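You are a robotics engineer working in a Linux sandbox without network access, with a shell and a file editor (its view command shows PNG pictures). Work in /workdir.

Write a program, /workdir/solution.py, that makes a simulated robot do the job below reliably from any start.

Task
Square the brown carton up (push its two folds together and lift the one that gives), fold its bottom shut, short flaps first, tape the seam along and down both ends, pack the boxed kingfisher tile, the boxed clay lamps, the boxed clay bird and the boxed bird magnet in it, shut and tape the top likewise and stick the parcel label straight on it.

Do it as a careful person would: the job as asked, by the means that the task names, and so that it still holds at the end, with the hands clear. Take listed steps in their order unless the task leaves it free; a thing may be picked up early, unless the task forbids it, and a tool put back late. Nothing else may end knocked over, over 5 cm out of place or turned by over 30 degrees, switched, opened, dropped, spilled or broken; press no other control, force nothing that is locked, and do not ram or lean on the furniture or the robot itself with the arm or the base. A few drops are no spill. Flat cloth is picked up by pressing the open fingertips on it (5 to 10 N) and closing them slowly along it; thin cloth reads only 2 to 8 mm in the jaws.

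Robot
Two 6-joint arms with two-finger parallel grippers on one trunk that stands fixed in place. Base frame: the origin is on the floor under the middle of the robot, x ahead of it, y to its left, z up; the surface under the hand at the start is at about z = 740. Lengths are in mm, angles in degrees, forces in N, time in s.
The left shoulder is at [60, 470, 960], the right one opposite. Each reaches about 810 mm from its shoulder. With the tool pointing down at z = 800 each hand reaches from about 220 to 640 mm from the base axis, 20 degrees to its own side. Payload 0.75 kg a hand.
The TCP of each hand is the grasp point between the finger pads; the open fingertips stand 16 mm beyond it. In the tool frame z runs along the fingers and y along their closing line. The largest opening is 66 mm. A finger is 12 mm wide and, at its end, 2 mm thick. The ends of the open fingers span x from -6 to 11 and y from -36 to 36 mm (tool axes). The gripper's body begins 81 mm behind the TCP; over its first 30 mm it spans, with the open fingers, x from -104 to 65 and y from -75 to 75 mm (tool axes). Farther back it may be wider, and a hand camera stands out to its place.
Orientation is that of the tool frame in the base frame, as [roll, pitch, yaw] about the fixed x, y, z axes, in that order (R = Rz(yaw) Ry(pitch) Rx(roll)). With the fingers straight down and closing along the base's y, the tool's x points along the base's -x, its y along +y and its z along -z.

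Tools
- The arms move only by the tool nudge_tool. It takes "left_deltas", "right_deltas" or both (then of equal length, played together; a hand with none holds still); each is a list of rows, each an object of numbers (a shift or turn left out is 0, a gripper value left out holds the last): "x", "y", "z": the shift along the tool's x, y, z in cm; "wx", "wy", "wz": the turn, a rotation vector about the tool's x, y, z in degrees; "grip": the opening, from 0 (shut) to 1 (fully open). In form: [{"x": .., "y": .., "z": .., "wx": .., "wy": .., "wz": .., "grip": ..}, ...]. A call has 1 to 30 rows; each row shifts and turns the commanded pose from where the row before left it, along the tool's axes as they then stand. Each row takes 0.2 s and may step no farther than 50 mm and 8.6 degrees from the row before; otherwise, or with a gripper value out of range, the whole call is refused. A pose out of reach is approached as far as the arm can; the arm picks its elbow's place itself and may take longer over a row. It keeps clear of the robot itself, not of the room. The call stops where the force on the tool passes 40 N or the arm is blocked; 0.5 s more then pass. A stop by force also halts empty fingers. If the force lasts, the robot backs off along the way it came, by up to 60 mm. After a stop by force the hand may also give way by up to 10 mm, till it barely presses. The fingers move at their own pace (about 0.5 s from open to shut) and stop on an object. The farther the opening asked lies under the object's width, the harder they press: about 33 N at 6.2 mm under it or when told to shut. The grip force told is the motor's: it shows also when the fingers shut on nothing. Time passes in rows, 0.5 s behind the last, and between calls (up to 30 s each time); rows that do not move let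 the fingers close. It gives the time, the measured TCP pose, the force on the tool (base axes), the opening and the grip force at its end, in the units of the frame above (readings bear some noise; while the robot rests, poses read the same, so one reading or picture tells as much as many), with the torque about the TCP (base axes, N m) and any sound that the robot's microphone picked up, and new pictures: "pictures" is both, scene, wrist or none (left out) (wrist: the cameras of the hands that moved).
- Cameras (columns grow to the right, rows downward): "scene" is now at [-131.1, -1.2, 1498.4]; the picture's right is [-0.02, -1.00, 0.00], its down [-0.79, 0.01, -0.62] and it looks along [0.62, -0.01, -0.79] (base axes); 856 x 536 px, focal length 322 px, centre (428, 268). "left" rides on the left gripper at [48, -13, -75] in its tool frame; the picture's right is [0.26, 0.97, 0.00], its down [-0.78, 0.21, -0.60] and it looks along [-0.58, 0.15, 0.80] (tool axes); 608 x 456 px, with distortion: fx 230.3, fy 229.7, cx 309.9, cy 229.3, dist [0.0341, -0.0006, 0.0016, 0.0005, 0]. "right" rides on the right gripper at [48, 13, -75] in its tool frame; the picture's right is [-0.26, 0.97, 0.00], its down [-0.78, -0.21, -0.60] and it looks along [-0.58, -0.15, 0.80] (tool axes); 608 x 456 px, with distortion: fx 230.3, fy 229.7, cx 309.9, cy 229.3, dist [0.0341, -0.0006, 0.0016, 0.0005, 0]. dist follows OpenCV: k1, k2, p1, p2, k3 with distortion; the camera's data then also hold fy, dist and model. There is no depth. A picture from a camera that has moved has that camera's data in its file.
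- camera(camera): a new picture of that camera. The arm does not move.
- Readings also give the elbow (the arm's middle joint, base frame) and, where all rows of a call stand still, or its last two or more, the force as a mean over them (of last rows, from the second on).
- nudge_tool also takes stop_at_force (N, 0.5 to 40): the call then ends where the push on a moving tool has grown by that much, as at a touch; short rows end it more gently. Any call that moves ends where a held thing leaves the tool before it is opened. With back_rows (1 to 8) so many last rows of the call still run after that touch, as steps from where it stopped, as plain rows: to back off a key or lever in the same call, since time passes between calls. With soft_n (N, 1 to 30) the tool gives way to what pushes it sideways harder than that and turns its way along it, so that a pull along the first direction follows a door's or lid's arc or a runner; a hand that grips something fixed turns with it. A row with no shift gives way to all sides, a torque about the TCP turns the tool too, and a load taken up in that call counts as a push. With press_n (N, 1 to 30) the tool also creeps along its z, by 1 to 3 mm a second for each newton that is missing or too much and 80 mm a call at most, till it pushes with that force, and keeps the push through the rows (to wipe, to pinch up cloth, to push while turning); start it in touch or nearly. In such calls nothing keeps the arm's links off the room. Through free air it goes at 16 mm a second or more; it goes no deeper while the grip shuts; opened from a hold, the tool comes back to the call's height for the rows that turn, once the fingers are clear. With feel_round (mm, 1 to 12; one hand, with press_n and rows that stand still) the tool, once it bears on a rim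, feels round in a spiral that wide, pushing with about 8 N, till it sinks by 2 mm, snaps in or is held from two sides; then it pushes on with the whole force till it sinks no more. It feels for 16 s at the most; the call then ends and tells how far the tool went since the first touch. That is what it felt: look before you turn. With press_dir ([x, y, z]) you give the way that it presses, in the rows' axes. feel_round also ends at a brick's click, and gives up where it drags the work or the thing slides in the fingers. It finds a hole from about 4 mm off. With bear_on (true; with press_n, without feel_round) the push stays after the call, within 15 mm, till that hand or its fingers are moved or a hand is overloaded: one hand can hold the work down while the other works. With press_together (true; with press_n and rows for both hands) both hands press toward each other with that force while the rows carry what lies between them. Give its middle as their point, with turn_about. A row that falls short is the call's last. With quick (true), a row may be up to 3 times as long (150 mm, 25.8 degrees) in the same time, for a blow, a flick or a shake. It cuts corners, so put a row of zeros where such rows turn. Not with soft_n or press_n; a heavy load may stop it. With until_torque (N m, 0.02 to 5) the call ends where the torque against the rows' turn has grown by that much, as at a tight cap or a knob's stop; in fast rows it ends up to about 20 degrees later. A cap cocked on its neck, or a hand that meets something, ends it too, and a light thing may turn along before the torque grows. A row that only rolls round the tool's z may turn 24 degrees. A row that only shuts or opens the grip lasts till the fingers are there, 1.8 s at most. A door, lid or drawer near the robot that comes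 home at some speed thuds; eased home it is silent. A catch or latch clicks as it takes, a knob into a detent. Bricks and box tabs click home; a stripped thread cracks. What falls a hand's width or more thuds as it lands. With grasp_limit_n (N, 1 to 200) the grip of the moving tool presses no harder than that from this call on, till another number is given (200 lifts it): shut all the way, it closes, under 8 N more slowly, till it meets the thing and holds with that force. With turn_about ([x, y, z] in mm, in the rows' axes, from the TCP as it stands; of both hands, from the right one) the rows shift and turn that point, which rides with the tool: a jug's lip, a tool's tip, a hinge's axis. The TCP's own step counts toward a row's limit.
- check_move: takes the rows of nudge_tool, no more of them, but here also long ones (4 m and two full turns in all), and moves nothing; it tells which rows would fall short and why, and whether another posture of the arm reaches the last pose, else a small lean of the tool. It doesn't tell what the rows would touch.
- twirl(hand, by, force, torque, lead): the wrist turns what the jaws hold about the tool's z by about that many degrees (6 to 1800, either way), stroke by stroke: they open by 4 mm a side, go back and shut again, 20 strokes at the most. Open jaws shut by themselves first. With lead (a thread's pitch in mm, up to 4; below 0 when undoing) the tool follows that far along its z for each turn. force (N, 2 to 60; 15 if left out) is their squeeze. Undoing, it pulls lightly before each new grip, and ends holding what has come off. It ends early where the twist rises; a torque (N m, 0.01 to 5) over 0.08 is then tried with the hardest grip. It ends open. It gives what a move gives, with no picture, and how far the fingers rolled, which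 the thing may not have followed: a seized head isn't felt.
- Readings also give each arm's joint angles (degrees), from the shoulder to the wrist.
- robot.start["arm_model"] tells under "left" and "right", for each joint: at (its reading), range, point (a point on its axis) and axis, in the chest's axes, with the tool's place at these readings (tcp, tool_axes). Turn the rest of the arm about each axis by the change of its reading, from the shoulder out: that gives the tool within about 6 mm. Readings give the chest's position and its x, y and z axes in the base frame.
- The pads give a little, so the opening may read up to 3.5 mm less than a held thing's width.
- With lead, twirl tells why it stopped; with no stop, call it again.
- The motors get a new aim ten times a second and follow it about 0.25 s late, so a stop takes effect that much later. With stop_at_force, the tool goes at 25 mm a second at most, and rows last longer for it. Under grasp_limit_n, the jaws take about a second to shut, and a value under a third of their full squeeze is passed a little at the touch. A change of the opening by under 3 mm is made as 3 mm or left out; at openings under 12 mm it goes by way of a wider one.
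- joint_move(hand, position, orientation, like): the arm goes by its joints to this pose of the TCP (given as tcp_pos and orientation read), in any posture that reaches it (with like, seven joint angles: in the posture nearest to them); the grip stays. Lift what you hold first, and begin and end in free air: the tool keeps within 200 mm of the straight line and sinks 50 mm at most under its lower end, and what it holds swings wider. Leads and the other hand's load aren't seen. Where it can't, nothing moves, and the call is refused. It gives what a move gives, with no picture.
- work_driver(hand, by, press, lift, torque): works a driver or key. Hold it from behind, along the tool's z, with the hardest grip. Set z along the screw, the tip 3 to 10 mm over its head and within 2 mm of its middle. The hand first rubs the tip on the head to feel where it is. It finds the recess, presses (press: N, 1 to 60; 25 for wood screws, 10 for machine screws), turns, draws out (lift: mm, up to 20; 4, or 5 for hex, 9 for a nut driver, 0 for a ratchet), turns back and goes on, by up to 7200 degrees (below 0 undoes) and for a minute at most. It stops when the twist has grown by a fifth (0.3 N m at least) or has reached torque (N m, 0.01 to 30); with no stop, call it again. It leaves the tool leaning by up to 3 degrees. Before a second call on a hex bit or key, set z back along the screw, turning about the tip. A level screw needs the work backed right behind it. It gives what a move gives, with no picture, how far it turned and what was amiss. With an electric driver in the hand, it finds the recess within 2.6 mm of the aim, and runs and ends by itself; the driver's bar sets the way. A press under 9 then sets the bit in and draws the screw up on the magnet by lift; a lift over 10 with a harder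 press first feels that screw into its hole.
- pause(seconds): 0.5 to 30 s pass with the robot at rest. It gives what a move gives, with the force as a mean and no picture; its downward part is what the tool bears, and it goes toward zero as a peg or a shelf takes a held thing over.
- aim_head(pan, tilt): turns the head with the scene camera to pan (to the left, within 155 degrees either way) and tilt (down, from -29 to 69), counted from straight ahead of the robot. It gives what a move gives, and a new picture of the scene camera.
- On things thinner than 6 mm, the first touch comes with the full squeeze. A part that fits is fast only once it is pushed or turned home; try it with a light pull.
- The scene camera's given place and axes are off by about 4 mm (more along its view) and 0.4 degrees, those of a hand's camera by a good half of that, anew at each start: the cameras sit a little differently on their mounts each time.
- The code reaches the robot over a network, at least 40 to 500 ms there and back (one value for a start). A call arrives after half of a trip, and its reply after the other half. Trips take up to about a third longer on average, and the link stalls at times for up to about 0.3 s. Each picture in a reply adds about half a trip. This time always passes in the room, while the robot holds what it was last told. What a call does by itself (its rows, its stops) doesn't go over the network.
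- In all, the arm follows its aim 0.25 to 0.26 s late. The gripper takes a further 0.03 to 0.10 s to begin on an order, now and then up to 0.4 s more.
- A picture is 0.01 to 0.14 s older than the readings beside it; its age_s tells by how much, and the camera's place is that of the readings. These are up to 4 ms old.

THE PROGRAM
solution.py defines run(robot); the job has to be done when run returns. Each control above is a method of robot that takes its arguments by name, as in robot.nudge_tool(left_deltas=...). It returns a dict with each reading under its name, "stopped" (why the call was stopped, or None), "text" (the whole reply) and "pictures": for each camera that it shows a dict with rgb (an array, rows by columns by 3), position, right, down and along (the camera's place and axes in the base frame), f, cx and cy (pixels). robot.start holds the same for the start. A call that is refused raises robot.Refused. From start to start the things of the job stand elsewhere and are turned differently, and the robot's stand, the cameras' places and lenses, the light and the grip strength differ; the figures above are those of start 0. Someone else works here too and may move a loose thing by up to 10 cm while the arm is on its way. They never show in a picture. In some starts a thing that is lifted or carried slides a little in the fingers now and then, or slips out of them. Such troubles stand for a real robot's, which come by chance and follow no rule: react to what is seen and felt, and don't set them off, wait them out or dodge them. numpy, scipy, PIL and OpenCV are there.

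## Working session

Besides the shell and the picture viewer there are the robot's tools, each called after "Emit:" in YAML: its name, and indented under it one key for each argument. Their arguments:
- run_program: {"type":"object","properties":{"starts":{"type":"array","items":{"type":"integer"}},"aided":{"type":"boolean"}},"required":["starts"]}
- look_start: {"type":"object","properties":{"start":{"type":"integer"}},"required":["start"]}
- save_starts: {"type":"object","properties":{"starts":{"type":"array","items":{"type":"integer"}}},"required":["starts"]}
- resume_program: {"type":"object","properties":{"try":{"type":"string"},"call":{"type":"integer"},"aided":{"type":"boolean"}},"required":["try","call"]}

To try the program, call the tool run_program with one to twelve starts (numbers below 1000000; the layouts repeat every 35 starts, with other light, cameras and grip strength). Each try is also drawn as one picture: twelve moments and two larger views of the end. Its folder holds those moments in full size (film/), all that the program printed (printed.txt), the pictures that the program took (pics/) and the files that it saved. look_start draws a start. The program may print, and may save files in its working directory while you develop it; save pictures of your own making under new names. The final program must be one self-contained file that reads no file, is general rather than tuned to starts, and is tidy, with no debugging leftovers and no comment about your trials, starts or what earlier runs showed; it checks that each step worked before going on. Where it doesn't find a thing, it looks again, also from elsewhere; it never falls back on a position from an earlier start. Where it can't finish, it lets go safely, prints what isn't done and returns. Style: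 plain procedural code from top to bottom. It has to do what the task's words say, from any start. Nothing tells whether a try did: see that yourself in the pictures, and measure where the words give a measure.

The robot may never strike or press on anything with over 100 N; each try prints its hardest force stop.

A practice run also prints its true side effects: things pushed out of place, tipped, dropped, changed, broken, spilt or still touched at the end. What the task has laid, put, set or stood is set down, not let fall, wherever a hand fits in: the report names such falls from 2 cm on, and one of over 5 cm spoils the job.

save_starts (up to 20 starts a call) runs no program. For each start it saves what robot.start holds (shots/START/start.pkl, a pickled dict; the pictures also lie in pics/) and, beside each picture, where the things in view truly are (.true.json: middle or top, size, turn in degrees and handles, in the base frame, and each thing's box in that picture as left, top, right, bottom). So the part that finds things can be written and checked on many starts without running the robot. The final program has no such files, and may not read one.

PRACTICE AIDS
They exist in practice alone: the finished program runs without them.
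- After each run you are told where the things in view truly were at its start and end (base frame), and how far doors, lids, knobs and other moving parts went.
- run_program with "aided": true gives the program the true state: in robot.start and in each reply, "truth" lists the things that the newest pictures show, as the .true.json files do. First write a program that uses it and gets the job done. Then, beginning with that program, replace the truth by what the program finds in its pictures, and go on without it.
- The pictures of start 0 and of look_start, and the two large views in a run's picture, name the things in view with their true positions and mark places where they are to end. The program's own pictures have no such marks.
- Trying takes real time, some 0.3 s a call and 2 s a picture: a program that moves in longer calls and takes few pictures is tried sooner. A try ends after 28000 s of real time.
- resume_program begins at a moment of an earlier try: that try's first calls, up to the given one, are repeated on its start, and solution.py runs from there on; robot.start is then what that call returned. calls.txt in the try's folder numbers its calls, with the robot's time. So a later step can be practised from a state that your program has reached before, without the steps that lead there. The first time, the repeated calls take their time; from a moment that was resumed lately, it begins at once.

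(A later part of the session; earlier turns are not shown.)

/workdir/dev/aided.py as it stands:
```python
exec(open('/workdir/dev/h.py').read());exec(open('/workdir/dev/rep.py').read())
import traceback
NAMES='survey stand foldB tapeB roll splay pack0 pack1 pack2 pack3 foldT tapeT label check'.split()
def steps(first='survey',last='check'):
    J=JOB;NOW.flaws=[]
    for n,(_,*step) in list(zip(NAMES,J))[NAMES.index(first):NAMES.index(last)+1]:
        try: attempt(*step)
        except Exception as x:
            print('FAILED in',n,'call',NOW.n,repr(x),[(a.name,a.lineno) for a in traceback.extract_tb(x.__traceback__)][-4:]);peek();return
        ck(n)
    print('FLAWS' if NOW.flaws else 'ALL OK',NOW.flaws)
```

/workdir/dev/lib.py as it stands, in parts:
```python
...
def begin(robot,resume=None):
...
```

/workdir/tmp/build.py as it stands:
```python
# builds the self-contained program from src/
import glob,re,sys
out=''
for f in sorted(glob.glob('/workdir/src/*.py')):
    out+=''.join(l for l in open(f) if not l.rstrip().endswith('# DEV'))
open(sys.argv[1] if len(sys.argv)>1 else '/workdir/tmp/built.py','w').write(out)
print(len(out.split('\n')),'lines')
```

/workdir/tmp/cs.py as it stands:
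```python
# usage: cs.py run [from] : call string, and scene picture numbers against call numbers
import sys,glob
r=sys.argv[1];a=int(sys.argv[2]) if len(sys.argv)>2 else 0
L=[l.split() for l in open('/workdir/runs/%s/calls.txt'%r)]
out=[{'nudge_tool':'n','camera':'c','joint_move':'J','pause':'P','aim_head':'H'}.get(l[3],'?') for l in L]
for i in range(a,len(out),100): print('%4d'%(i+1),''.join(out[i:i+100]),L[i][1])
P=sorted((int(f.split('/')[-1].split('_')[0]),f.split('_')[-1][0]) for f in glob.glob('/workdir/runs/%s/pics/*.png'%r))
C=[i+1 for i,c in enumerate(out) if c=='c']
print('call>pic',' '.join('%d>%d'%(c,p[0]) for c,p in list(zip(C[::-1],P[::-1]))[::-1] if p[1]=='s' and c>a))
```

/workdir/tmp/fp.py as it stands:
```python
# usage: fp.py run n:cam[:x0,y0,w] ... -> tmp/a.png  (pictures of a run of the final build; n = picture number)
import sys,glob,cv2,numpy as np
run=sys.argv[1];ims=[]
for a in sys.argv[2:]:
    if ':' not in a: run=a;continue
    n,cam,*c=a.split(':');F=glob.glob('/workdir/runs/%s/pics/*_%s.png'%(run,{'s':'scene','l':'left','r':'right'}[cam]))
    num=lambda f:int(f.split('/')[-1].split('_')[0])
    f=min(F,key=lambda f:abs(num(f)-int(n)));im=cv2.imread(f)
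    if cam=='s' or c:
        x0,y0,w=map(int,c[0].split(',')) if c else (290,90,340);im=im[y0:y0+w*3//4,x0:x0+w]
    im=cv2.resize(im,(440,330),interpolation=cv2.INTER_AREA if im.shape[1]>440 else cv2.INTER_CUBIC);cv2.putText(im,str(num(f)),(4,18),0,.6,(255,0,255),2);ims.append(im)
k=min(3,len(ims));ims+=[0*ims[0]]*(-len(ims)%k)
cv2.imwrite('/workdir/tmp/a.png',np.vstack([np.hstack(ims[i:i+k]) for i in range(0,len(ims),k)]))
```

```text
truly, at the start (base frame, mm): brown carton middle [418.0, 206.0, 742.0], turned -85.0 degrees; boxed kingfisher tile middle [534.0, 574.0, 765.0], turned -143.0 degrees; brown carton inside top [374.0, 202.0, 818.0], turned -85.0 degrees; boxed clay lamps middle [410.0, 345.0, 767.0], turned 3.0 degrees; boxed clay bird middle [409.0, 546.0, 770.0], turned -26.0 degrees; boxed bird magnet middle [547.0, 422.0, 763.0], turned 92.0 degrees; parcel label middle [427.0, -268.0, 827.0], turned -87.0 degrees; brown carton back bottom flap middle [342.0, 49.0, 751.0], turned to 0.0 degrees (shut 90.0, open 0.0); brown carton back wall middle [430.0, 56.0, 751.0], turned to 178.0 degrees (shut 90.0, open 0.0); brown carton front bottom flap middle [329.0, 198.0, 742.0], turned to 0.0 degrees (shut 90.0, open 0.0); blue tape gun middle [412.0, -137.0, 781.0], turned 3.0 degrees; brown carton left bottom flap middle [331.0, 229.0, 748.0], turned to 0.0 degrees (shut 90.0, open 0.0); brown carton back top flap middle [519.0, 63.0, 751.0], turned to 0.0 degrees (shut 90.0, open 0.0); brown carton left wall middle [416.0, 236.0, 748.0], turned to 2.0 degrees (shut 90.0, open 0.0); order ware board middle [429.0, 472.0, 746.0], turned -93.0 degrees; packing ware board middle [418.0, -203.0, 746.0], turned -87.0 degrees
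truly, at the end (base frame, mm): brown carton middle [434.0, 52.0, 792.0], turned -91.0 degrees; parcel label middle [325.0, 48.0, 845.0], turned -1.0 degrees; label feeder middle [452.0, -267.0, 789.0], turned -87.0 degrees; brown carton right top flap middle [356.0, -16.0, 839.0], turned to 90.0 degrees (shut 90.0, open 0.0); brown carton left top flap middle [359.0, 121.0, 839.0], turned to 90.0 degrees (shut 90.0, open 0.0); blue tape gun middle [416.0, -135.0, 781.0], turned 5.0 degrees; brown carton right wall middle [356.0, -54.0, 792.0], turned to 89.6 degrees (shut 90.0, open 0.0); brown carton left wall middle [359.0, 160.0, 792.0], turned to 89.6 degrees (shut 90.0, open 0.0); packing ware board middle [417.0, -203.0, 746.0], turned -87.0 degrees; order ware board middle [429.0, 472.0, 746.0], turned -93.0 degrees; brown carton back top flap middle [319.0, 53.0, 843.0], turned to 90.2 degrees (shut 90.0, open 0.0); brown carton front top flap middle [396.0, 53.0, 843.0], turned to 90.3 degrees (shut 90.0, open 0.0); brown carton back wall middle [281.0, 53.0, 792.0], turned to 90.4 degrees (shut 90.0, open 0.0)
truly, parts that move: brown carton back bottom flap turns from 90 (shut) to 0 (open) degrees: 0 at the start, -6.5 to 90.3 on the way, 90.1 at the end; brown carton back wall turns from 90 (shut) to 0 (open) degrees: 178 at the start, 45 to 178 on the way, 90.4 at the end; brown carton front bottom flap turns from 90 (shut) to 0 (open) degrees: 0 at the start, -1.5 to 90.3 on the way, 90.1 at the end; brown carton left bottom flap turns from 90 (shut) to 0 (open) degrees: 0 at the start, 0 to 143 on the way, 89.7 at the end; brown carton back top flap turns from 90 (shut) to 0 (open) degrees: 0 at the start, -99 to 90.3 on the way, 90.2 at the end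; brown carton left wall turns from 90 (shut) to 0 (open) degrees: 2 at the start, 2 to 135 on the way, 89.6 at the end; brown carton left top flap turns from 90 (shut) to 0 (open) degrees: 0 at the start, -77.4 to 145.7 on the way, 90 at the end; brown carton front top flap turns from 90 (shut) to 0 (open) degrees: 0 at the start, -100.2 to 90.3 on the way, 90.3 at the end

start 1061: the program ran to its end; ended at 1217 s after 670 calls; force stops 0; side effects: none; picture: runs/107_start1061/film.png
truly, at the start (base frame, mm): brown carton middle [470.0, 60.0, 742.0], turned -90.0 degrees; boxed kingfisher tile middle [332.0, 274.0, 765.0], turned 124.0 degrees; brown carton inside top [425.0, 60.0, 818.0], turned -90.0 degrees; boxed clay lamps middle [616.0, 364.0, 767.0], turned 144.0 degrees; boxed clay bird middle [437.0, 337.0, 770.0], turned 89.0 degrees; boxed bird magnet middle [611.0, 213.0, 763.0], turned -9.0 degrees; parcel label middle [446.0, -431.0, 827.0], turned -105.0 degrees; brown carton back bottom flap middle [381.0, -90.0, 751.0], turned to 0.0 degrees (shut 90.0, open 0.0); brown carton front bottom flap middle [381.0, 60.0, 742.0], turned to 0.0 degrees (shut 90.0, open 0.0); brown carton back wall middle [470.0, -90.0, 751.0], turned to 178.0 degrees (shut 90.0, open 0.0); brown carton left bottom flap middle [385.0, 90.0, 748.0], turned to 0.0 degrees (shut 90.0, open 0.0); order ware board middle [484.0, 333.0, 746.0], turned -96.0 degrees; brown carton left wall middle [470.0, 90.0, 748.0], turned to 2.0 degrees (shut 90.0, open 0.0); brown carton back top flap middle [559.0, -90.0, 751.0], turned to 0.0 degrees (shut 90.0, open 0.0); brown carton front top flap middle [559.0, 60.0, 742.0], turned to 0.0 degrees (shut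 90.0, open 0.0); brown carton left top flap middle [555.0, 90.0, 748.0], turned to 0.0 degrees (shut 90.0, open 0.0)
truly, at the end (base frame, mm): brown carton middle [432.0, 18.0, 792.0], turned -89.0 degrees; parcel label middle [322.0, 9.0, 845.0], turned 3.0 degrees; brown carton right top flap middle [356.0, -52.0, 839.0], turned to 89.9 degrees (shut 90.0, open 0.0); brown carton left top flap middle [355.0, 85.0, 839.0], turned to 89.9 degrees (shut 90.0, open 0.0); blue tape gun middle [469.0, -301.0, 781.0], turned -15.0 degrees; brown carton right wall middle [356.0, -90.0, 792.0], turned to 89.5 degrees (shut 90.0, open 0.0); brown carton left wall middle [354.0, 124.0, 792.0], turned to 89.5 degrees (shut 90.0, open 0.0); label feeder middle [472.0, -437.0, 789.0], turned -105.0 degrees; packing ware board middle [458.0, -366.0, 746.0], turned -105.0 degrees; order ware board middle [484.0, 333.0, 746.0], turned -96.0 degrees; brown carton back top flap middle [317.0, 16.0, 843.0], turned to 90.2 degrees (shut 90.0, open 0.0); brown carton front top flap middle [394.0, 18.0, 843.0], turned to 90.2 degrees (shut 90.0, open 0.0); brown carton back wall middle [278.0, 15.0, 792.0], turned to 90.5 degrees (shut 90.0, open 0.0)
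truly, parts that move: brown carton back bottom flap turns from 90 (shut) to 0 (open) degrees: 0 at the start, -3.3 to 90.3 on the way, 90.1 at the end; brown carton front bottom flap turns from 90 (shut) to 0 (open) degrees: 0 at the start, -0.2 to 90.3 on the way, 90.1 at the end; brown carton back wall turns from 90 (shut) to 0 (open) degrees: 178 at the start, 45 to 178 on the way, 90.5 at the end; brown carton left bottom flap turns from 90 (shut) to 0 (open) degrees: 0 at the start, -0.3 to 145.4 on the way, 89.7 at the end; brown carton left wall turns from 90 (shut) to 0 (open) degrees: 2 at the start, 2 to 135 on the way, 89.5 at the end; brown carton back top flap turns from 90 (shut) to 0 (open) degrees: 0 at the start, -99.2 to 90.3 on the way, 90.2 at the end; brown carton front top flap turns from 90 (shut) to 0 (open) degrees: 0 at the start, -97.4 to 90.3 on the way, 90.2 at the end; brown carton left top flap turns from 90 (shut) to 0 (open) degrees: 0 at the start, -76.1 to 144.4 on the way, 89.9 at the end

start 1078: the program ran to its end; ended at 1287 s after 777 calls; force stops 0; side effects: none; picture: runs/107_start1078/film.png
truly, at the start (base frame, mm): brown carton middle [448.0, 0.0, 742.0], turned -94.0 degrees; boxed kingfisher tile middle [355.0, 229.0, 765.0], turned -176.0 degrees; brown carton inside top [404.0, 2.0, 818.0], turned -94.0 degrees; boxed clay lamps middle [326.0, 347.0, 767.0], turned -121.0 degrees; boxed clay bird middle [591.0, 337.0, 770.0], turned 116.0 degrees; boxed bird magnet middle [479.0, 204.0, 763.0], turned 82.0 degrees; parcel label middle [486.0, -475.0, 827.0], turned -94.0 degrees; brown carton back bottom flap middle [351.0, -144.0, 751.0], turned to 0.0 degrees (shut 90.0, open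 0.0); brown carton front bottom flap middle [360.0, 5.0, 742.0], turned to 0.0 degrees (shut 90.0, open 0.0); brown carton left bottom flap middle [366.0, 35.0, 748.0], turned to 0.0 degrees (shut 90.0, open 0.0); brown carton back wall middle [439.0, -150.0, 751.0], turned to 178.0 degrees (shut 90.0, open 0.0); brown carton left wall middle [450.0, 30.0, 748.0], turned to 2.0 degrees (shut 90.0, open 0.0); order ware board middle [456.0, 289.0, 746.0], turned -93.0 degrees; brown carton back top flap middle [528.0, -155.0, 751.0], turned to 0.0 degrees (shut 90.0, open 0.0); brown carton front top flap middle [537.0, -6.0, 742.0], turned to 0.0 degrees (shut 90.0, open 0.0); brown carton left top flap middle [535.0, 24.0, 748.0], turned to 0.0 degrees (shut 90.0, open 0.0)
truly, at the end (base frame, mm): brown carton middle [431.0, 7.0, 792.0], turned -90.0 degrees; parcel label middle [319.0, 4.0, 845.0], turned 2.0 degrees; brown carton right top flap middle [355.0, -62.0, 839.0], turned to 89.9 degrees (shut 90.0, open 0.0); brown carton left top flap middle [354.0, 75.0, 839.0], turned to 89.9 degrees (shut 90.0, open 0.0); brown carton right wall middle [355.0, -100.0, 792.0], turned to 89.8 degrees (shut 90.0, open 0.0); blue tape gun middle [472.0, -344.0, 781.0], turned -2.0 degrees; brown carton left wall middle [354.0, 114.0, 792.0], turned to 89.8 degrees (shut 90.0, open 0.0); order ware board middle [456.0, 290.0, 746.0], turned -93.0 degrees; brown carton back top flap middle [316.0, 6.0, 843.0], turned to 90.2 degrees (shut 90.0, open 0.0); brown carton front top flap middle [393.0, 7.0, 843.0], turned to 90.2 degrees (shut 90.0, open 0.0); packing ware board middle [486.0, -409.0, 746.0], turned -94.0 degrees; label feeder middle [512.0, -477.0, 789.0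], turned -94.0 degrees; brown carton back wall middle [278.0, 6.0, 792.0], turned to 90.2 degrees (shut 90.0, open 0.0)
truly, parts that move: brown carton back bottom flap turns from 90 (shut) to 0 (open) degrees: 0 at the start, 0 to 90.3 on the way, 90.1 at the end; brown carton front bottom flap turns from 90 (shut) to 0 (open) degrees: 0 at the start, -1 to 90.3 on the way, 90 at the end; brown carton left bottom flap turns from 90 (shut) to 0 (open) degrees: 0 at the start, -0.9 to 142.8 on the way, 89.7 at the end; brown carton back wall turns from 90 (shut) to 0 (open) degrees: 178 at the start, 46.1 to 178 on the way, 90.2 at the end; brown carton left wall turns from 90 (shut) to 0 (open) degrees: 2 at the start, 2 to 133.9 on the way, 89.8 at the end; brown carton back top flap turns from 90 (shut) to 0 (open) degrees: 0 at the start, -95.1 to 90.3 on the way, 90.2 at the end; brown carton front top flap turns from 90 (shut) to 0 (open) degrees: 0 at the start, -92.2 to 90.3 on the way, 90.2 at the end; brown carton left top flap turns from 90 (shut) to 0 (open) degrees: 0 at the start, -74.4 to 142.1 on the way, 89.9 at the end
```

```bash
cd /workdir; cmp solution.py tmp/solution_107.py && echo same; for s in 1044 1045 1046 1048 1049 1052 1054 1055 1060 1061 1078; do echo -n "$s:$(wc -c < runs/107_start$s/printed.txt) "; done; echo; python tmp/sheet.py tmp/s1.png 107_start1044 107_start1045 107_start1046 107_start1048; python tmp/sheet.py tmp/s2.png 107_start1049 107_start1052 107_start1054 107_start1055;  python tmp/sheet.py tmp/s3.png 107_start1060 107_start1061 107_start1078; python tmp/cs.py 107_start1058 | fold -w 220
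```

```text
same
1044:0 1045:0 1046:0 1048:0 1049:0 1052:0 1054:0 1055:0 1060:0 1061:0 1078:0 
   1 HJJnccnccnccnccnccnccnccncccnncccnnnnncccnncccnnnnncccnncccnnnnnnnnnnnnnnnnnnnnnncccnnncccnnnPnncccn 1.4
 101 nnnnnnnnnncccncccnnnPncccncccnnnPnncccncccnnnnnncccncccnncccnnnnnccnnnncccnnnnnncccnnnnJncccncccnnnn 206.4
 201 nccnnnnnncccncccnnnnnnnnnnnJncccncccnnnnnnnnnnJncccncccnnnnnncccncccnncccnnnnnnnnn 449.4
call>pic 28>35 31>39 39>49 44>55 52>65 57>71 82>101 88>108 97>119 111>136 115>140 123>150 127>154 136>164 140>168 149>177 153>181 158>186 166>195 172>201 181>210 190>219 194>223 202>231 210>239 214>243 230>260 234>264 24
9>280 253>284 262>293 266>297 271>302
```

View /workdir/tmp/s1.png

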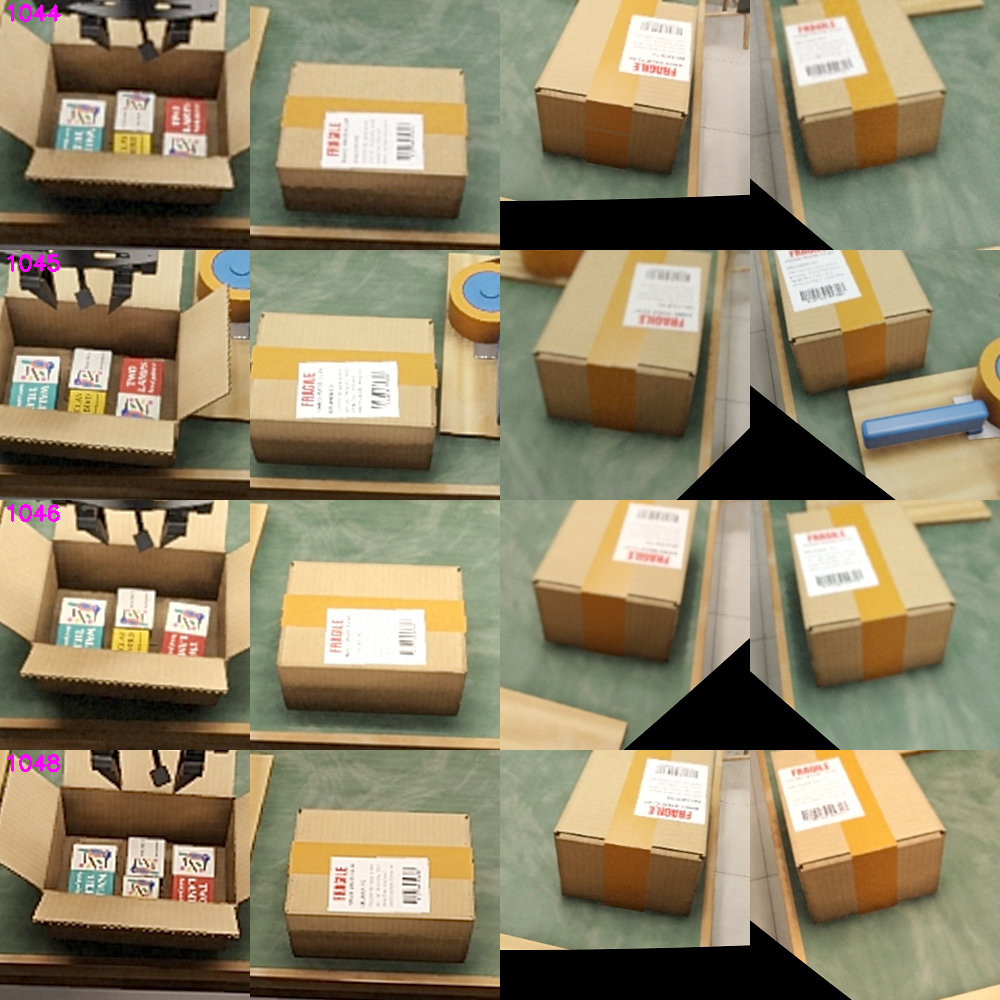

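View /workdir/tmp/s2.png

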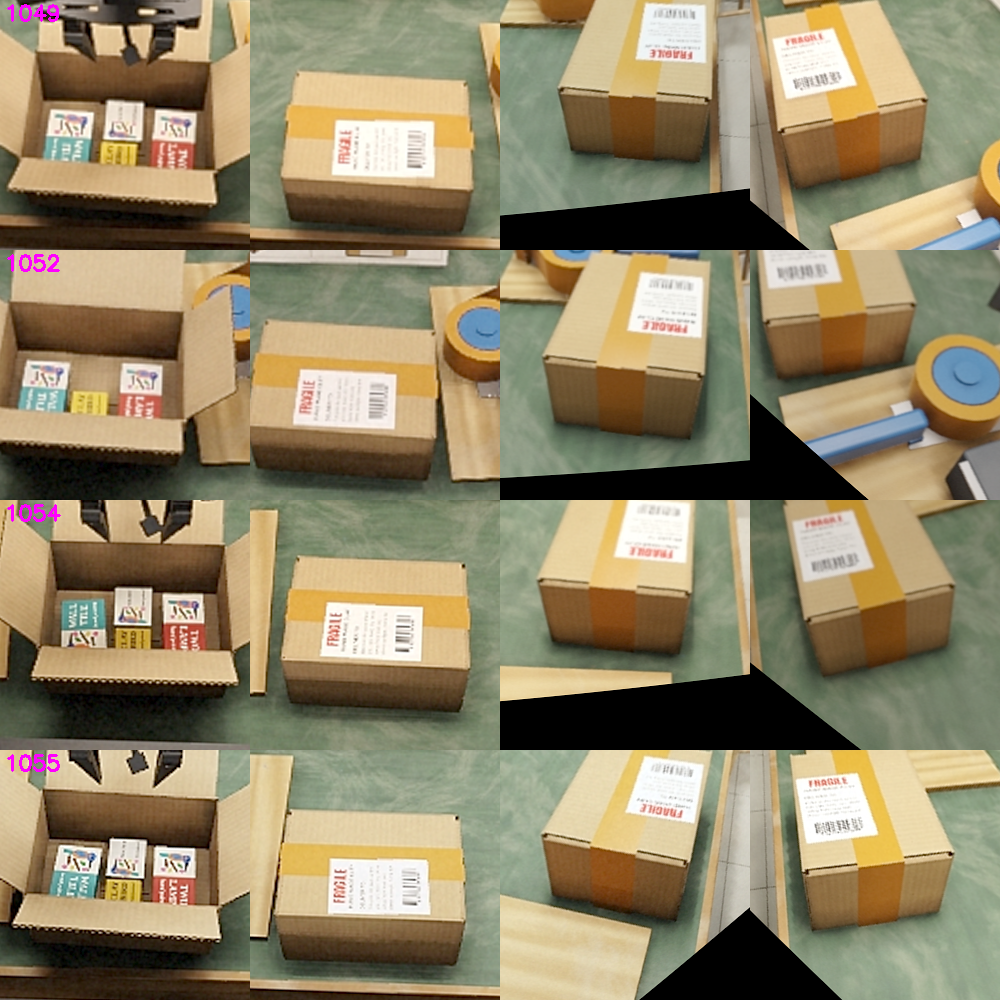

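View /workdir/tmp/s3.png

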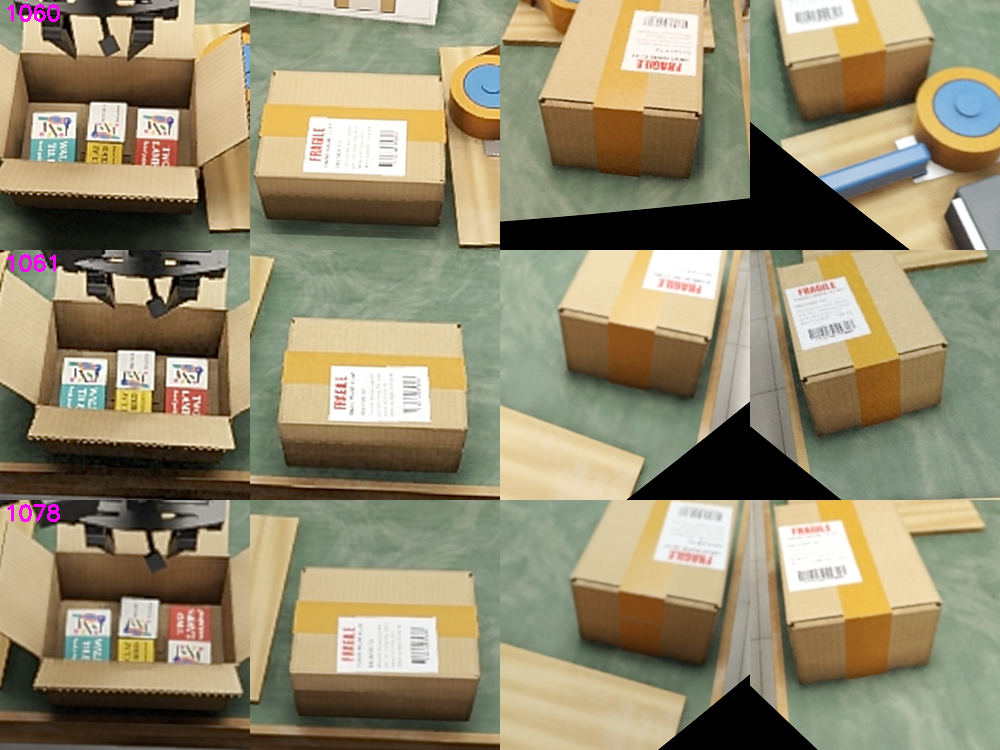

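View /workdir/runs/107_start1058/film.png

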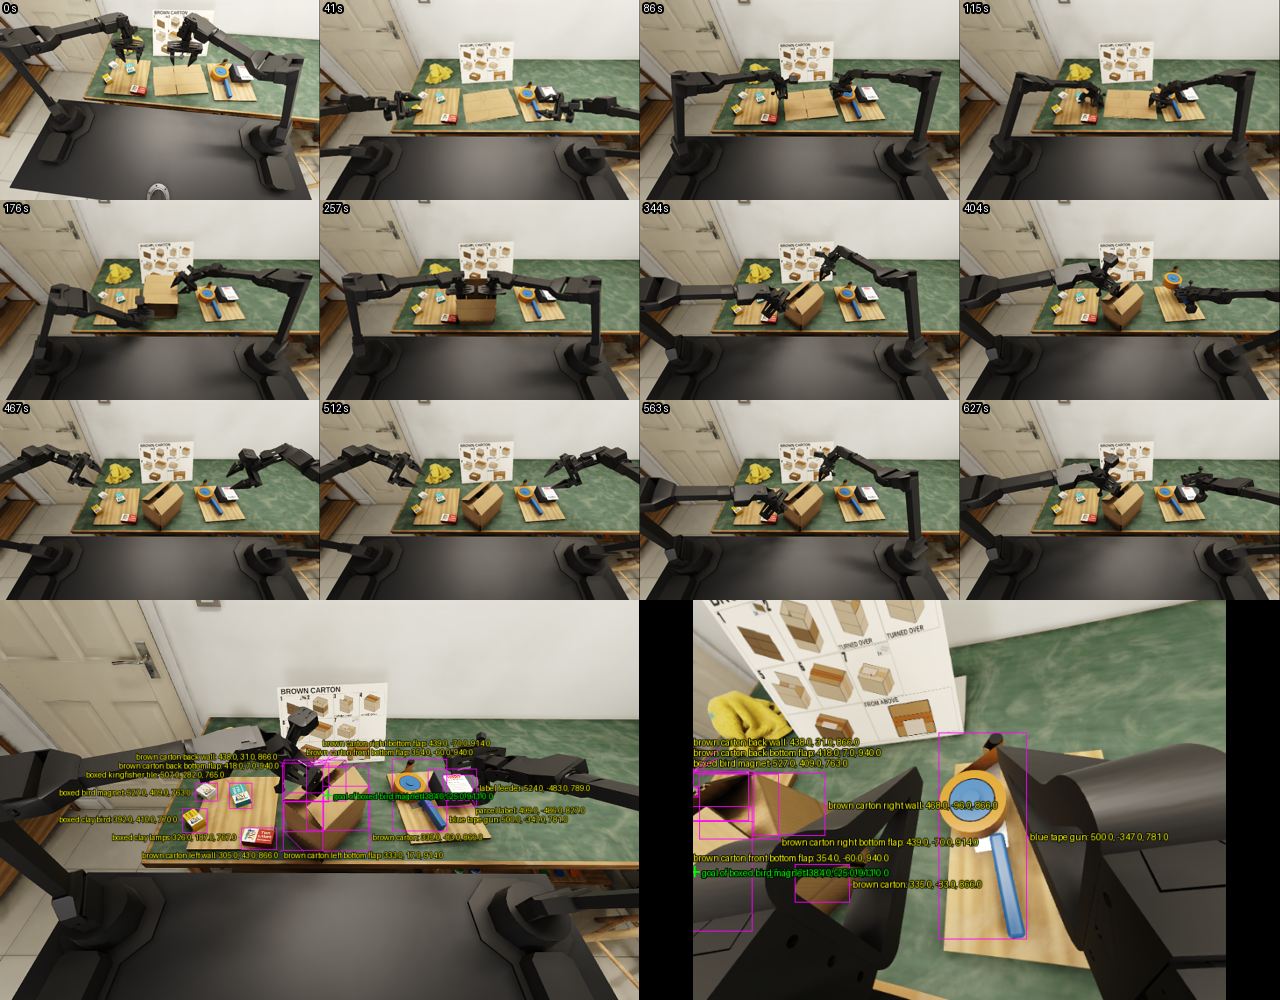

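```bash
cd /workdir && sed -n 538,606p src/e_steps.py; python tmp/fp.py 107_start1058 202:r 210:s:380,110,340 212:r 219:s:380,110,340 221:r 223:s:380,110,340; cp tmp/a.png tmp/a1.png; sed -n 172,192p runs/107_start1058/calls.txt | awk '{printf "%s:%s:%s ",$1,$2,substr($4,1,1)}'; echo; python tmp/cs.py 107_start1052 300 | fold -w 220 | head -9
```

```text
def hanging(rise):
    """The right arm's joint angles with the gun hanging and the fingers rising by an angle."""
    return posture("right", (np.array([490, -220, 1110.0]), tool(rot_z(30) @ X * cos(rise) + Z * sin(rise), x=-Z)))


def take_gun():
    """Take the gun by its handle, and let it swing in a light grip till it stands square to the fingers."""
    arm, axes = ARM["right"], rot_y(-47) @ np.diag([1, -1, -1.0])
    grip_gun(axes, -axes @ GUN_GRIP)
    arm.push_at = np.zeros(3)

    def hover():
        high = [q for q in inverse("right", gun_over_board(120)) if q[4] > 0]
        if not high:
            raise Failed("the gun is out of reach")
        if np.linalg.norm(aim("right")[0] - gun_over_board(55)[0]) > 25:
            travel(right=high[0], grip={"right": 42})
        go(right=gun_over_board(55))

    close_in(hover, find_gun)
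    go(right=[gun_over_board(35), gun_over_board(0)], speed=45)
    settle("right", own=np.zeros(3), within=1.5)
    jaws(right=0)
    if not 17 < opening("right") < 28:
        raise Failed("the right hand missed the gun")
    arm.holds, arm.load = "gun", GUN_WEIGHT
    NOW.gun_hangs, NOW.gun_place = False, NOW.gun_place or pose_of(NOW.gun)
    go(right=shifted("right", Z * 70), speed=50)
    pivot_gun_to(49)
    check_gun_depth()
    go(right=[shifted("right", Z * 70)] + gun_way_round())
    NOW.gun_hangs, rise = True, 12
    swing(right=hanging(rise))
    check_gun_depth()
    for _ in range(4):
        jaws(8, right=0)
        call("pause", seconds=2)
        jaws(right=0)
        pivot_gun_to(22 - rise if rise == 12 else 3)
        find_held_gun()
        if gun_pitch() < 6:
            break
        rise = min(rise + gun_pitch() - 2, 45)
        swing(right=hanging(rise))


def return_gun():
    """Let the gun swing back to how it was taken, if a light grip will keep it, and lay it where it lay."""
    note(NOW.gun, NOW.gun_place)
    if NOW.gun_hangs:
        swing(right=hanging(0))
        find_held_gun()
        eased = gun_depth() > 2
        jaws(8 if eased else 200, right=0)
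        swing(right=hanging(-30))
        go(right=forward("right", hanging(-72)), spin=25)
        jaws(right=0)
        pivot_gun_to(49 if eased else gun_pitch() + 20)
        go(right=gun_way_round()[::-1], rest=0)
        NOW.gun_hangs = False
    go(right=gun_over_board(120))
    find_held_gun()
    pivot_gun_to(min(gun_pitch(), 50))  # a gun that hangs steeper comes level as its head touches
    NOW.gun.middle = NOW.gun.middle + X * np.clip(10 - headroom("right", nearest("right", gun_over_board(0), ARM["right"].q)), 0, 25)
    go(right=gun_over_board(25))
    ARM["right"].load = 1.5
    go(right=gun_over_board(-1), speed=40)
    jaws(right=42)
    ARM["right"].holds, ARM["right"].load, NOW.gun_place = None, 0.0, None
172:385.6:c 173:386.3:c 174:386.9:c 175:390.1:n 176:391.7:n 177:393.1:n 178:396.1:n 179:400.2:n 180:403.5:n 181:404.0:c 182:404.8:c 183:405.4:c 184:409.1:n 185:411.3:n 186:412.8:n 187:415.1:n 188:416.4:j 189:422.8:n 190:423.2:c 191:424.1:c 192:424.8:c 
 301 nccnnnncccnnnJncccnPncccncccnnnnnnnnnnncccnnnnnncccnnncccnnnnnnnnnnnnnnnncccnnJnnnnncccnnnncccnncccn 601.1
 401 nnnnncccncccncccncccnnnnnncccncccnnncccnnnnnncccncccnncccnnnnnncccncccnnncccnnnPncccnncccnnnPncccnnc 797.6
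 501 cnnnnnnnnnncccnnnnnnnnccnnnccnnccnnnnnnnncccnnnnnnnnccnnccnnnnnnnnncccnnnnnnnccnnnccnnnnnnnnnncccnnn 982.4
 601 nnnnnccncccnnnPncccncccnnnPnncccncccnnnPnncccncccnnnnnncccncccnncccnnnnnnccnnnncccnnnJncccnPncccnccc 1170.0
 701 nnnnnnnnnncccnnnnnncccnnncccnnnnnnnnnnnnnnncccnnJnnnnncccnnnncccnncccnnnnnncccncccncccnJnnnccnnnnnnn 1365.0
 801 nnnnnJncccccnnnnnnnnnnnnnnnnnnnnccc 1541.4
call>pic 302>329 308>335 316>343 322>349 326>353 340>367 349>376 355>382 374>402 385>413 392>420 397>425 406>434 410>438 414>442 418>446 427>455 431>459 437>465 446>474 450>478 455>483 464>492 468>496 474>502 482>510 487
>515 495>523 500>528 512>540 523>551 528>556 532>560 542>570 553>581 557>585 568>596 578>606 583>611 595>623 606>634 609>637 617>645 621>649 630>658 634>662 643>671 647>675 656>684 660>688 665>693 674>702 680>708 688>716
 694>722 698>726 711>739 720>748 726>754 744>772 755>783 762>790 767>795 776>804 780>808 784>812 792>820 808>836 811>839 833>861
```

View /workdir/tmp/a1.png

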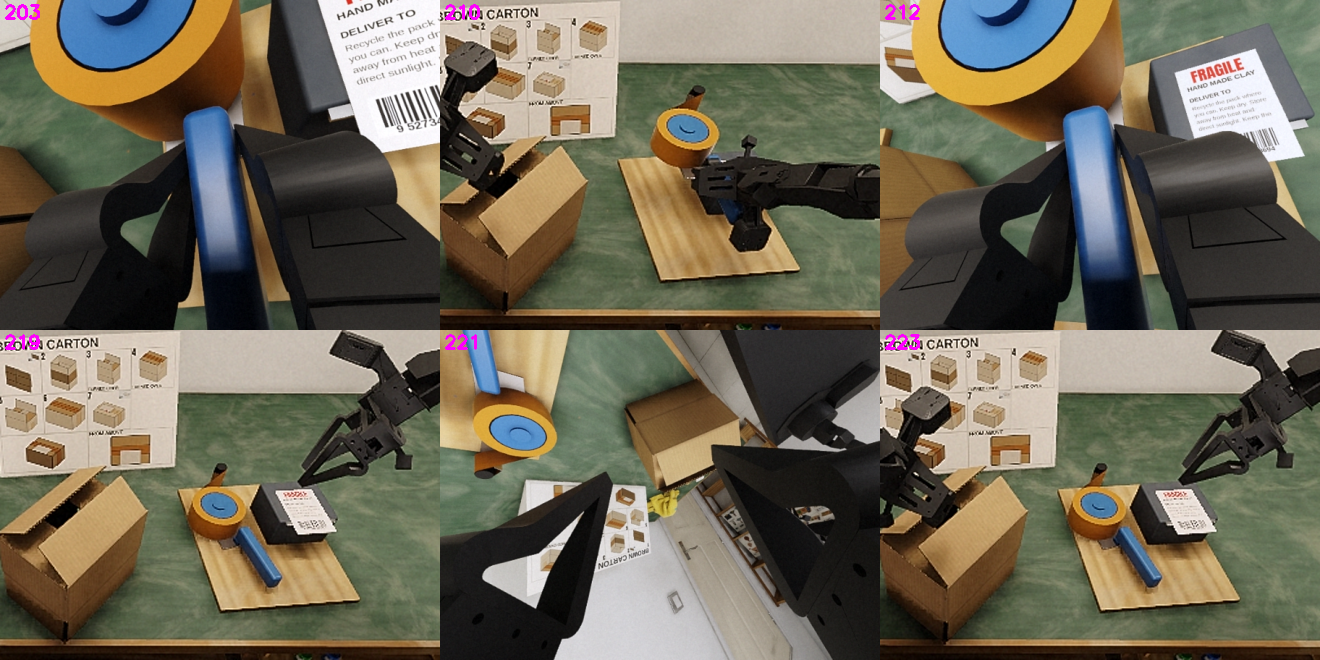

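```bash
cd /workdir && cat dev/stub.py; for s in 1048 1052 1060 1078; do echo $s; python tmp/cs.py 107_start$s | grep -v 'call>' | awk '{printf "%s",$2}' | grep -ob -E 'ccn{3,7}cccnnnJncccnP|ccn{3,7}cccn{5,7}cccnnnn' | tr '\n' ' '; echo; done; python tmp/fp.py 107_start1052 623:s:250,150,240 624:l 637:s:250,150,240
```

```text
exec(open('/workdir/dev/aided.py').read())
def run(robot):
    begin(robot);steps()
1048
199:ccnnnncccnnnJncccnP 574:ccnnncccnnnJncccnP 
1052
196:ccnnnncccnnnJncccnP 301:ccnnnncccnnnJncccnP 673:ccnnnncccnnnJncccnP 
1060
170:ccnnnncccnnnJncccnP 276:ccnnncccnnnJncccnP 639:ccnnnncccnnnJncccnP 
1078
175:ccnnnncccnnnJncccnP 591:ccnnncccnnnJncccnP 
```

View /workdir/tmp/a.png

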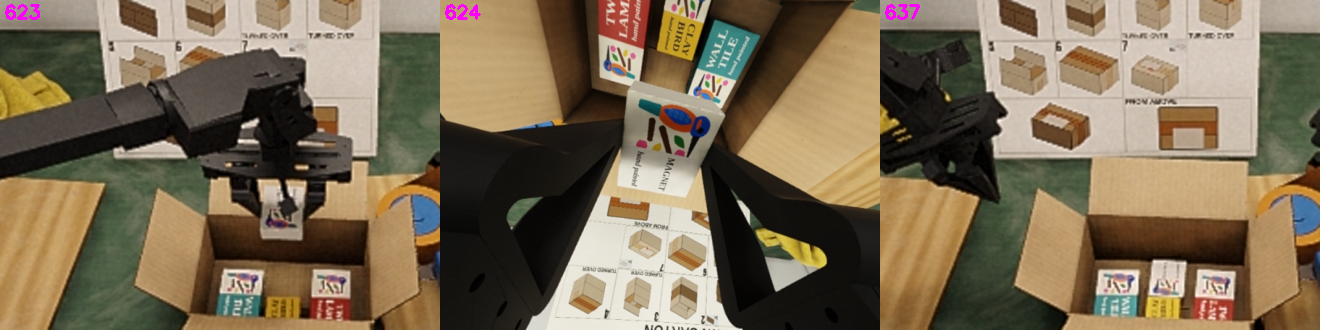

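```bash
cd /workdir; cat dev/aided.py | cut -c1-220; grep -n "def report_gun" -A8 dev/rep.py | cut -c1-220; grep -n "def trouble" -A5 dev/*.py | cut -c1-220; sed -n 36,48p src/f_run.py; sed -n 606,612p src/e_steps.py
```

```text
exec(open('/workdir/dev/h.py').read());exec(open('/workdir/dev/rep.py').read())
import traceback
NAMES='survey stand foldB tapeB roll splay pack0 pack1 pack2 pack3 foldT tapeT label check'.split()
def steps(first='survey',last='check'):
    J=JOB;NOW.flaws=[]
    for n,(_,*step) in list(zip(NAMES,J))[NAMES.index(first):NAMES.index(last)+1]:
        try: attempt(*step)
        except Exception as x:
            print('FAILED in',n,'call',NOW.n,repr(x),[(a.name,a.lineno) for a in traceback.extract_tb(x.__traceback__)][-4:]);peek();return
        ck(n)
    print('FLAWS' if NOW.flaws else 'ALL OK',NOW.flaws)
29:def report_gun(found):
30-    s='';T=fresh('blue tape gun')
31-    if T:
32-        p,R=where('right');w=R.T@(np.array(T['centre'])-np.array(T['handles'][0]));s='true %.1f'%azimuth(w[[0,2]])
33-    log('held gun w %.2f pitch %.1f'%(found,gun_pitch()),s,'grip',-NOW.held.axes.T@NOW.held.middle,'g',opening('right'));dump('held gun',NOW.views)
34-def report_good(name,grip,seen,found):
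35-    log('held',name,'w %.2f'%found,'slid',seen[0]-grip[0],turn_of(grip[1].T@seen[1]),'g',opening('left'));dump('held good',NOW.views,name=name,grip=list(grip))
36-def report_label(match,across,off):
37-    t=fresh('parcel label');p,R=where('right');log('held label w %.2f twist %.1f aside %.1f'%(worth(match),np.degrees(np.arcsin(match[0][1][:,0]@across)),off@across),'err',t and (match[0][0]-np.array(t['centre']),t['y
dev/rep.py:38:def trouble():
dev/rep.py-39-    import traceback
dev/rep.py-40-    x=sys.exc_info()[1];print('\n%d MISHAP'%NOW.n,x,[(a.name,a.lineno) for a in traceback.extract_tb(x.__traceback__) if 'e_steps' in a.filename][-2:])
dev/rep.py-41-_find_all=find_all
dev/rep.py-42-def find_all(views):
dev/rep.py-43-    dump('survey',views);log('calib px %.2f n %d'%(NOW.calibration[0],len(NOW.calibration[1])),[NOW.error[h][6:] for h in HANDS]);NOW.calibration=None;_find_all(views)
        NOW.flaws.append("stick the label on straight")


def recover():
    """After a mishap: see what the hands still hold, draw them clear, put the gun back, and find the things again."""
    left, right, tips = ARM["left"], ARM["right"], {hand: where(hand, TIP) for hand in HANDS}
    good = left.holds if left.holds and not holds_good(left.holds) else None
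    gun = right.holds == "gun" and opening("right") < 15
    for hand, lost in zip(HANDS, (good, gun)):
        if lost:
            ARM[hand].holds, ARM[hand].load = None, 0.0
        if ARM[hand].holds is None and opening(hand) > 1:
            jaws(**{hand: opening(hand) + 20})
    ARM["right"].holds, ARM["right"].load, NOW.gun_place = None, 0.0, None
    go(right=[gun_over_board(55), gun_over_board(135)])


def hold_flaps():
    """Press both long flaps down with the open left fingers, toward the near end of the seam."""
    def route(tilt):
```

```bash
cd /workdir && cat > solution.py <<'E'
exec(open('/workdir/dev/aided.py').read())
def run(robot):
    begin(robot);steps('survey','tapeB')
E
```

```text
(no output)
```

Emit:
run_program:
  starts: [1058]
  aided: true

```text
start 1058: the program ran to its end; ended at 669 s after 319 calls; force stops 0; side effects: none; picture: runs/108_start1058/film.png
truly, at the start (base frame, mm): brown carton middle [451.0, 2.0, 742.0], turned -80.0 degrees; boxed kingfisher tile middle [507.0, 282.0, 765.0], turned 27.0 degrees; brown carton inside top [407.0, -6.0, 818.0], turned -80.0 degrees; boxed clay lamps middle [326.0, 187.0, 767.0], turned -97.0 degrees; boxed clay bird middle [392.0, 410.0, 770.0], turned 46.0 degrees; boxed bird magnet middle [527.0, 409.0, 763.0], turned 56.0 degrees; parcel label middle [499.0, -486.0, 827.0], turned -85.0 degrees; order ware board middle [454.0, 282.0, 746.0], turned -89.0 degrees; brown carton left bottom flap middle [362.0, 16.0, 748.0], turned to 0.0 degrees (shut 90.0, open 0.0); brown carton front bottom flap middle [363.0, -14.0, 742.0], turned to 0.0 degrees (shut 90.0, open 0.0); brown carton back bottom flap middle [389.0, -162.0, 751.0], turned to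 0.0 degrees (shut 90.0, open 0.0); brown carton left wall middle [445.0, 31.0, 748.0], turned to 2.0 degrees (shut 90.0, open 0.0); brown carton back wall middle [477.0, -146.0, 751.0], turned to 178.0 degrees (shut 90.0, open 0.0); brown carton left top flap middle [529.0, 46.0, 748.0], turned to 0.0 degrees (shut 90.0, open 0.0); brown carton front top flap middle [538.0, 17.0, 742.0], turned to 0.0 degrees (shut 90.0, open 0.0); brown carton back top flap middle [564.0, -131.0, 751.0], turned to 0.0 degrees (shut 90.0, open 0.0)
truly, at the end (base frame, mm): brown carton middle [285.0, -4.0, 866.0], turned -90.0 degrees; boxed kingfisher tile middle [507.0, 282.0, 765.0], turned 27.0 degrees; brown carton inside top [362.0, -4.0, 911.0], turned -90.0 degrees; boxed clay lamps middle [326.0, 187.0, 767.0], turned -97.0 degrees; boxed clay bird middle [392.0, 410.0, 770.0], turned 46.0 degrees; boxed bird magnet middle [527.0, 409.0, 763.0], turned 56.0 degrees; parcel label middle [499.0, -486.0, 827.0], turned -85.0 degrees; brown carton left bottom flap middle [361.0, 63.0, 913.0], turned to 90.0 degrees (shut 90.0, open 0.0); brown carton right bottom flap middle [364.0, -75.0, 913.0], turned to 90.0 degrees (shut 90.0, open 0.0); brown carton left wall middle [362.0, 101.0, 866.0], turned to 88.3 degrees (shut 90.0, open 0.0); brown carton right wall middle [363.0, -113.0, 866.0], turned to 88.3 degrees (shut 90.0, open 0.0); brown carton front bottom flap middle [324.0, -4.0, 917.0], turned to 90.2 degrees (shut 90.0, open 0.0); brown carton back bottom flap middle [401.0, -8.0, 917.0], turned to 90.3 degrees (shut 90.0, open 0.0); blue tape gun middle [491.0, -347.0, 781.0], turned 2.0 degrees; order ware board middle [454.0, 282.0, 746.0], turned -89.0 degrees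; brown carton left top flap middle [362.0, 101.0, 782.0], turned to 0.0 degrees (shut 90.0, open 0.0)
truly, parts that move: brown carton left bottom flap turns from 90 (shut) to 0 (open) degrees: 0 at the start, -2.8 to 144.7 on the way, 90 at the end; brown carton front bottom flap turns from 90 (shut) to 0 (open) degrees: 0 at the start, 0 to 90.3 on the way, 90.2 at the end; brown carton back bottom flap turns from 90 (shut) to 0 (open) degrees: 0 at the start, -0.4 to 90.3 on the way, 90.3 at the end; brown carton left wall turns from 90 (shut) to 0 (open) degrees: 2 at the start, 2 to 135 on the way, 88.3 at the end; brown carton back wall turns from 90 (shut) to 0 (open) degrees: 178 at the start, 45 to 178 on the way, 91.7 at the end; brown carton left top flap turns from 90 (shut) to 0 (open) degrees: 0 at the start, 0 to 0 on the way, 0 at the end; brown carton front top flap turns from 90 (shut) to 0 (open) degrees: 0 at the start, 0 to 2.5 on the way, 0.9 at the end; brown carton back top flap turns from 90 (shut) to 0 (open) degrees: 0 at the start, 0 to 1.8 on the way, 0.4 at the end
survey:28 stand:115 foldB:140 177 SHORT ["right hand out of reach, approached as far as the arm can: row 4 (row 4: the arm can't take that pose from this posture; short by 12.0 mm and 5.0 degrees)"]

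177 MISHAP a move was stopped: short [('tape_seam', 721), ('take_gun', 568)]
tapeB:319 ALL OK []
```

```bash
cd /workdir && cp tmp/solution_107.py solution.py; grep -n "gun_way_round())" -B4 -A2 tmp/solution_095.py | head -12; ls runs/108_start1058 | head -12 | tr '\n' ' '; echo; grep -E "^ ?(17[0-9]|18[0-9]) " runs/108_start1058/log.txt | cut -c1-260 | head -24; grep -n "^def follow" -A26 src/a_core.py; grep -n "^JOINT_LOW\|^JOINT_HIGH" src/a_core.py; grep -n "^def go" -A22 src/a_core.py
```

```text
1835-        raise Failed("the right hand missed the gun")
1836-    arm.holds, arm.load, NOW.gun_place = "gun", GUN_WEIGHT, NOW.gun_place or pose_of(NOW.gun)
1837-    go(right=shifted("right", Z * 70), speed=50)
1838-    pivot_gun_to(49)
1839:    go(right=[shifted("right", Z * 70)] + gun_way_round())
1840-    rise = 12
1841-    swing(right=hanging(rise))
calls.txt film film.png log.txt looks.pkl pics printed.txt solution.py states.pkl v028_0_left.png v028_10_left.png v028_11_right.png 
176 held gun w 0.56 pitch 51.2 true 50.6 grip [-36.6 -18.3 -10.2] g 21.8
177 MISHAP a move was stopped: short
185 held gun w 0.63 pitch 50.7 true 50.7 grip [-37.4 -17.6  -7.5] g 21.8
98:JOINT_LOW = np.array([-175, -104, 18, -175, -105, -175.0])
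99:JOINT_HIGH = np.array([175, 70, 178, 175, 126, 175.0])
300:def go(left=None, right=None, speed=150, spin=35, **options):
301-    """Move along straight lines through a pose or a list of poses for each hand."""
302-    paths = trace(by_hand(left, right), speed, spin)
303-    if paths is None:
304-        raise OutOfReach("a pose is out of reach")
305-    if not play(paths, **options):
306-        raise Failed("a move was stopped: " + NOW.stop)
307-
308-
309-def both(routes, first, last=None, **options):
310-    """Move both hands to one pose of their routes, or along a stretch of them."""
311-    go(*[routes[hand][first] if last is None else routes[hand][first:last] for hand in HANDS], **options)
312-
313-
314-def posture(hand, pose):
315-    """The joint angles for a pose, with the forearm rolled least; None if out of reach."""
316-    return min((q for q in inverse(hand, pose) if margin(q) > 2), key=lambda q: abs(q[3]), default=None)
317-
318-
319-def hand_clearance(pose, width, points):
320-    """How clear a gripper, with its fingers, cameras and wrist, stays of points."""
321-    parts = [([-5, 0, -95.5], [30, 75, 14.5]), ([-85, 0, -122], [25, 22, 23]), ([52, 0, -87], [13, 28, 13])]
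322-    parts += [([0, 0, -175], [45 * cos(a), 45 * sin(a), 65]) for a in (20, 45, 70)]
```

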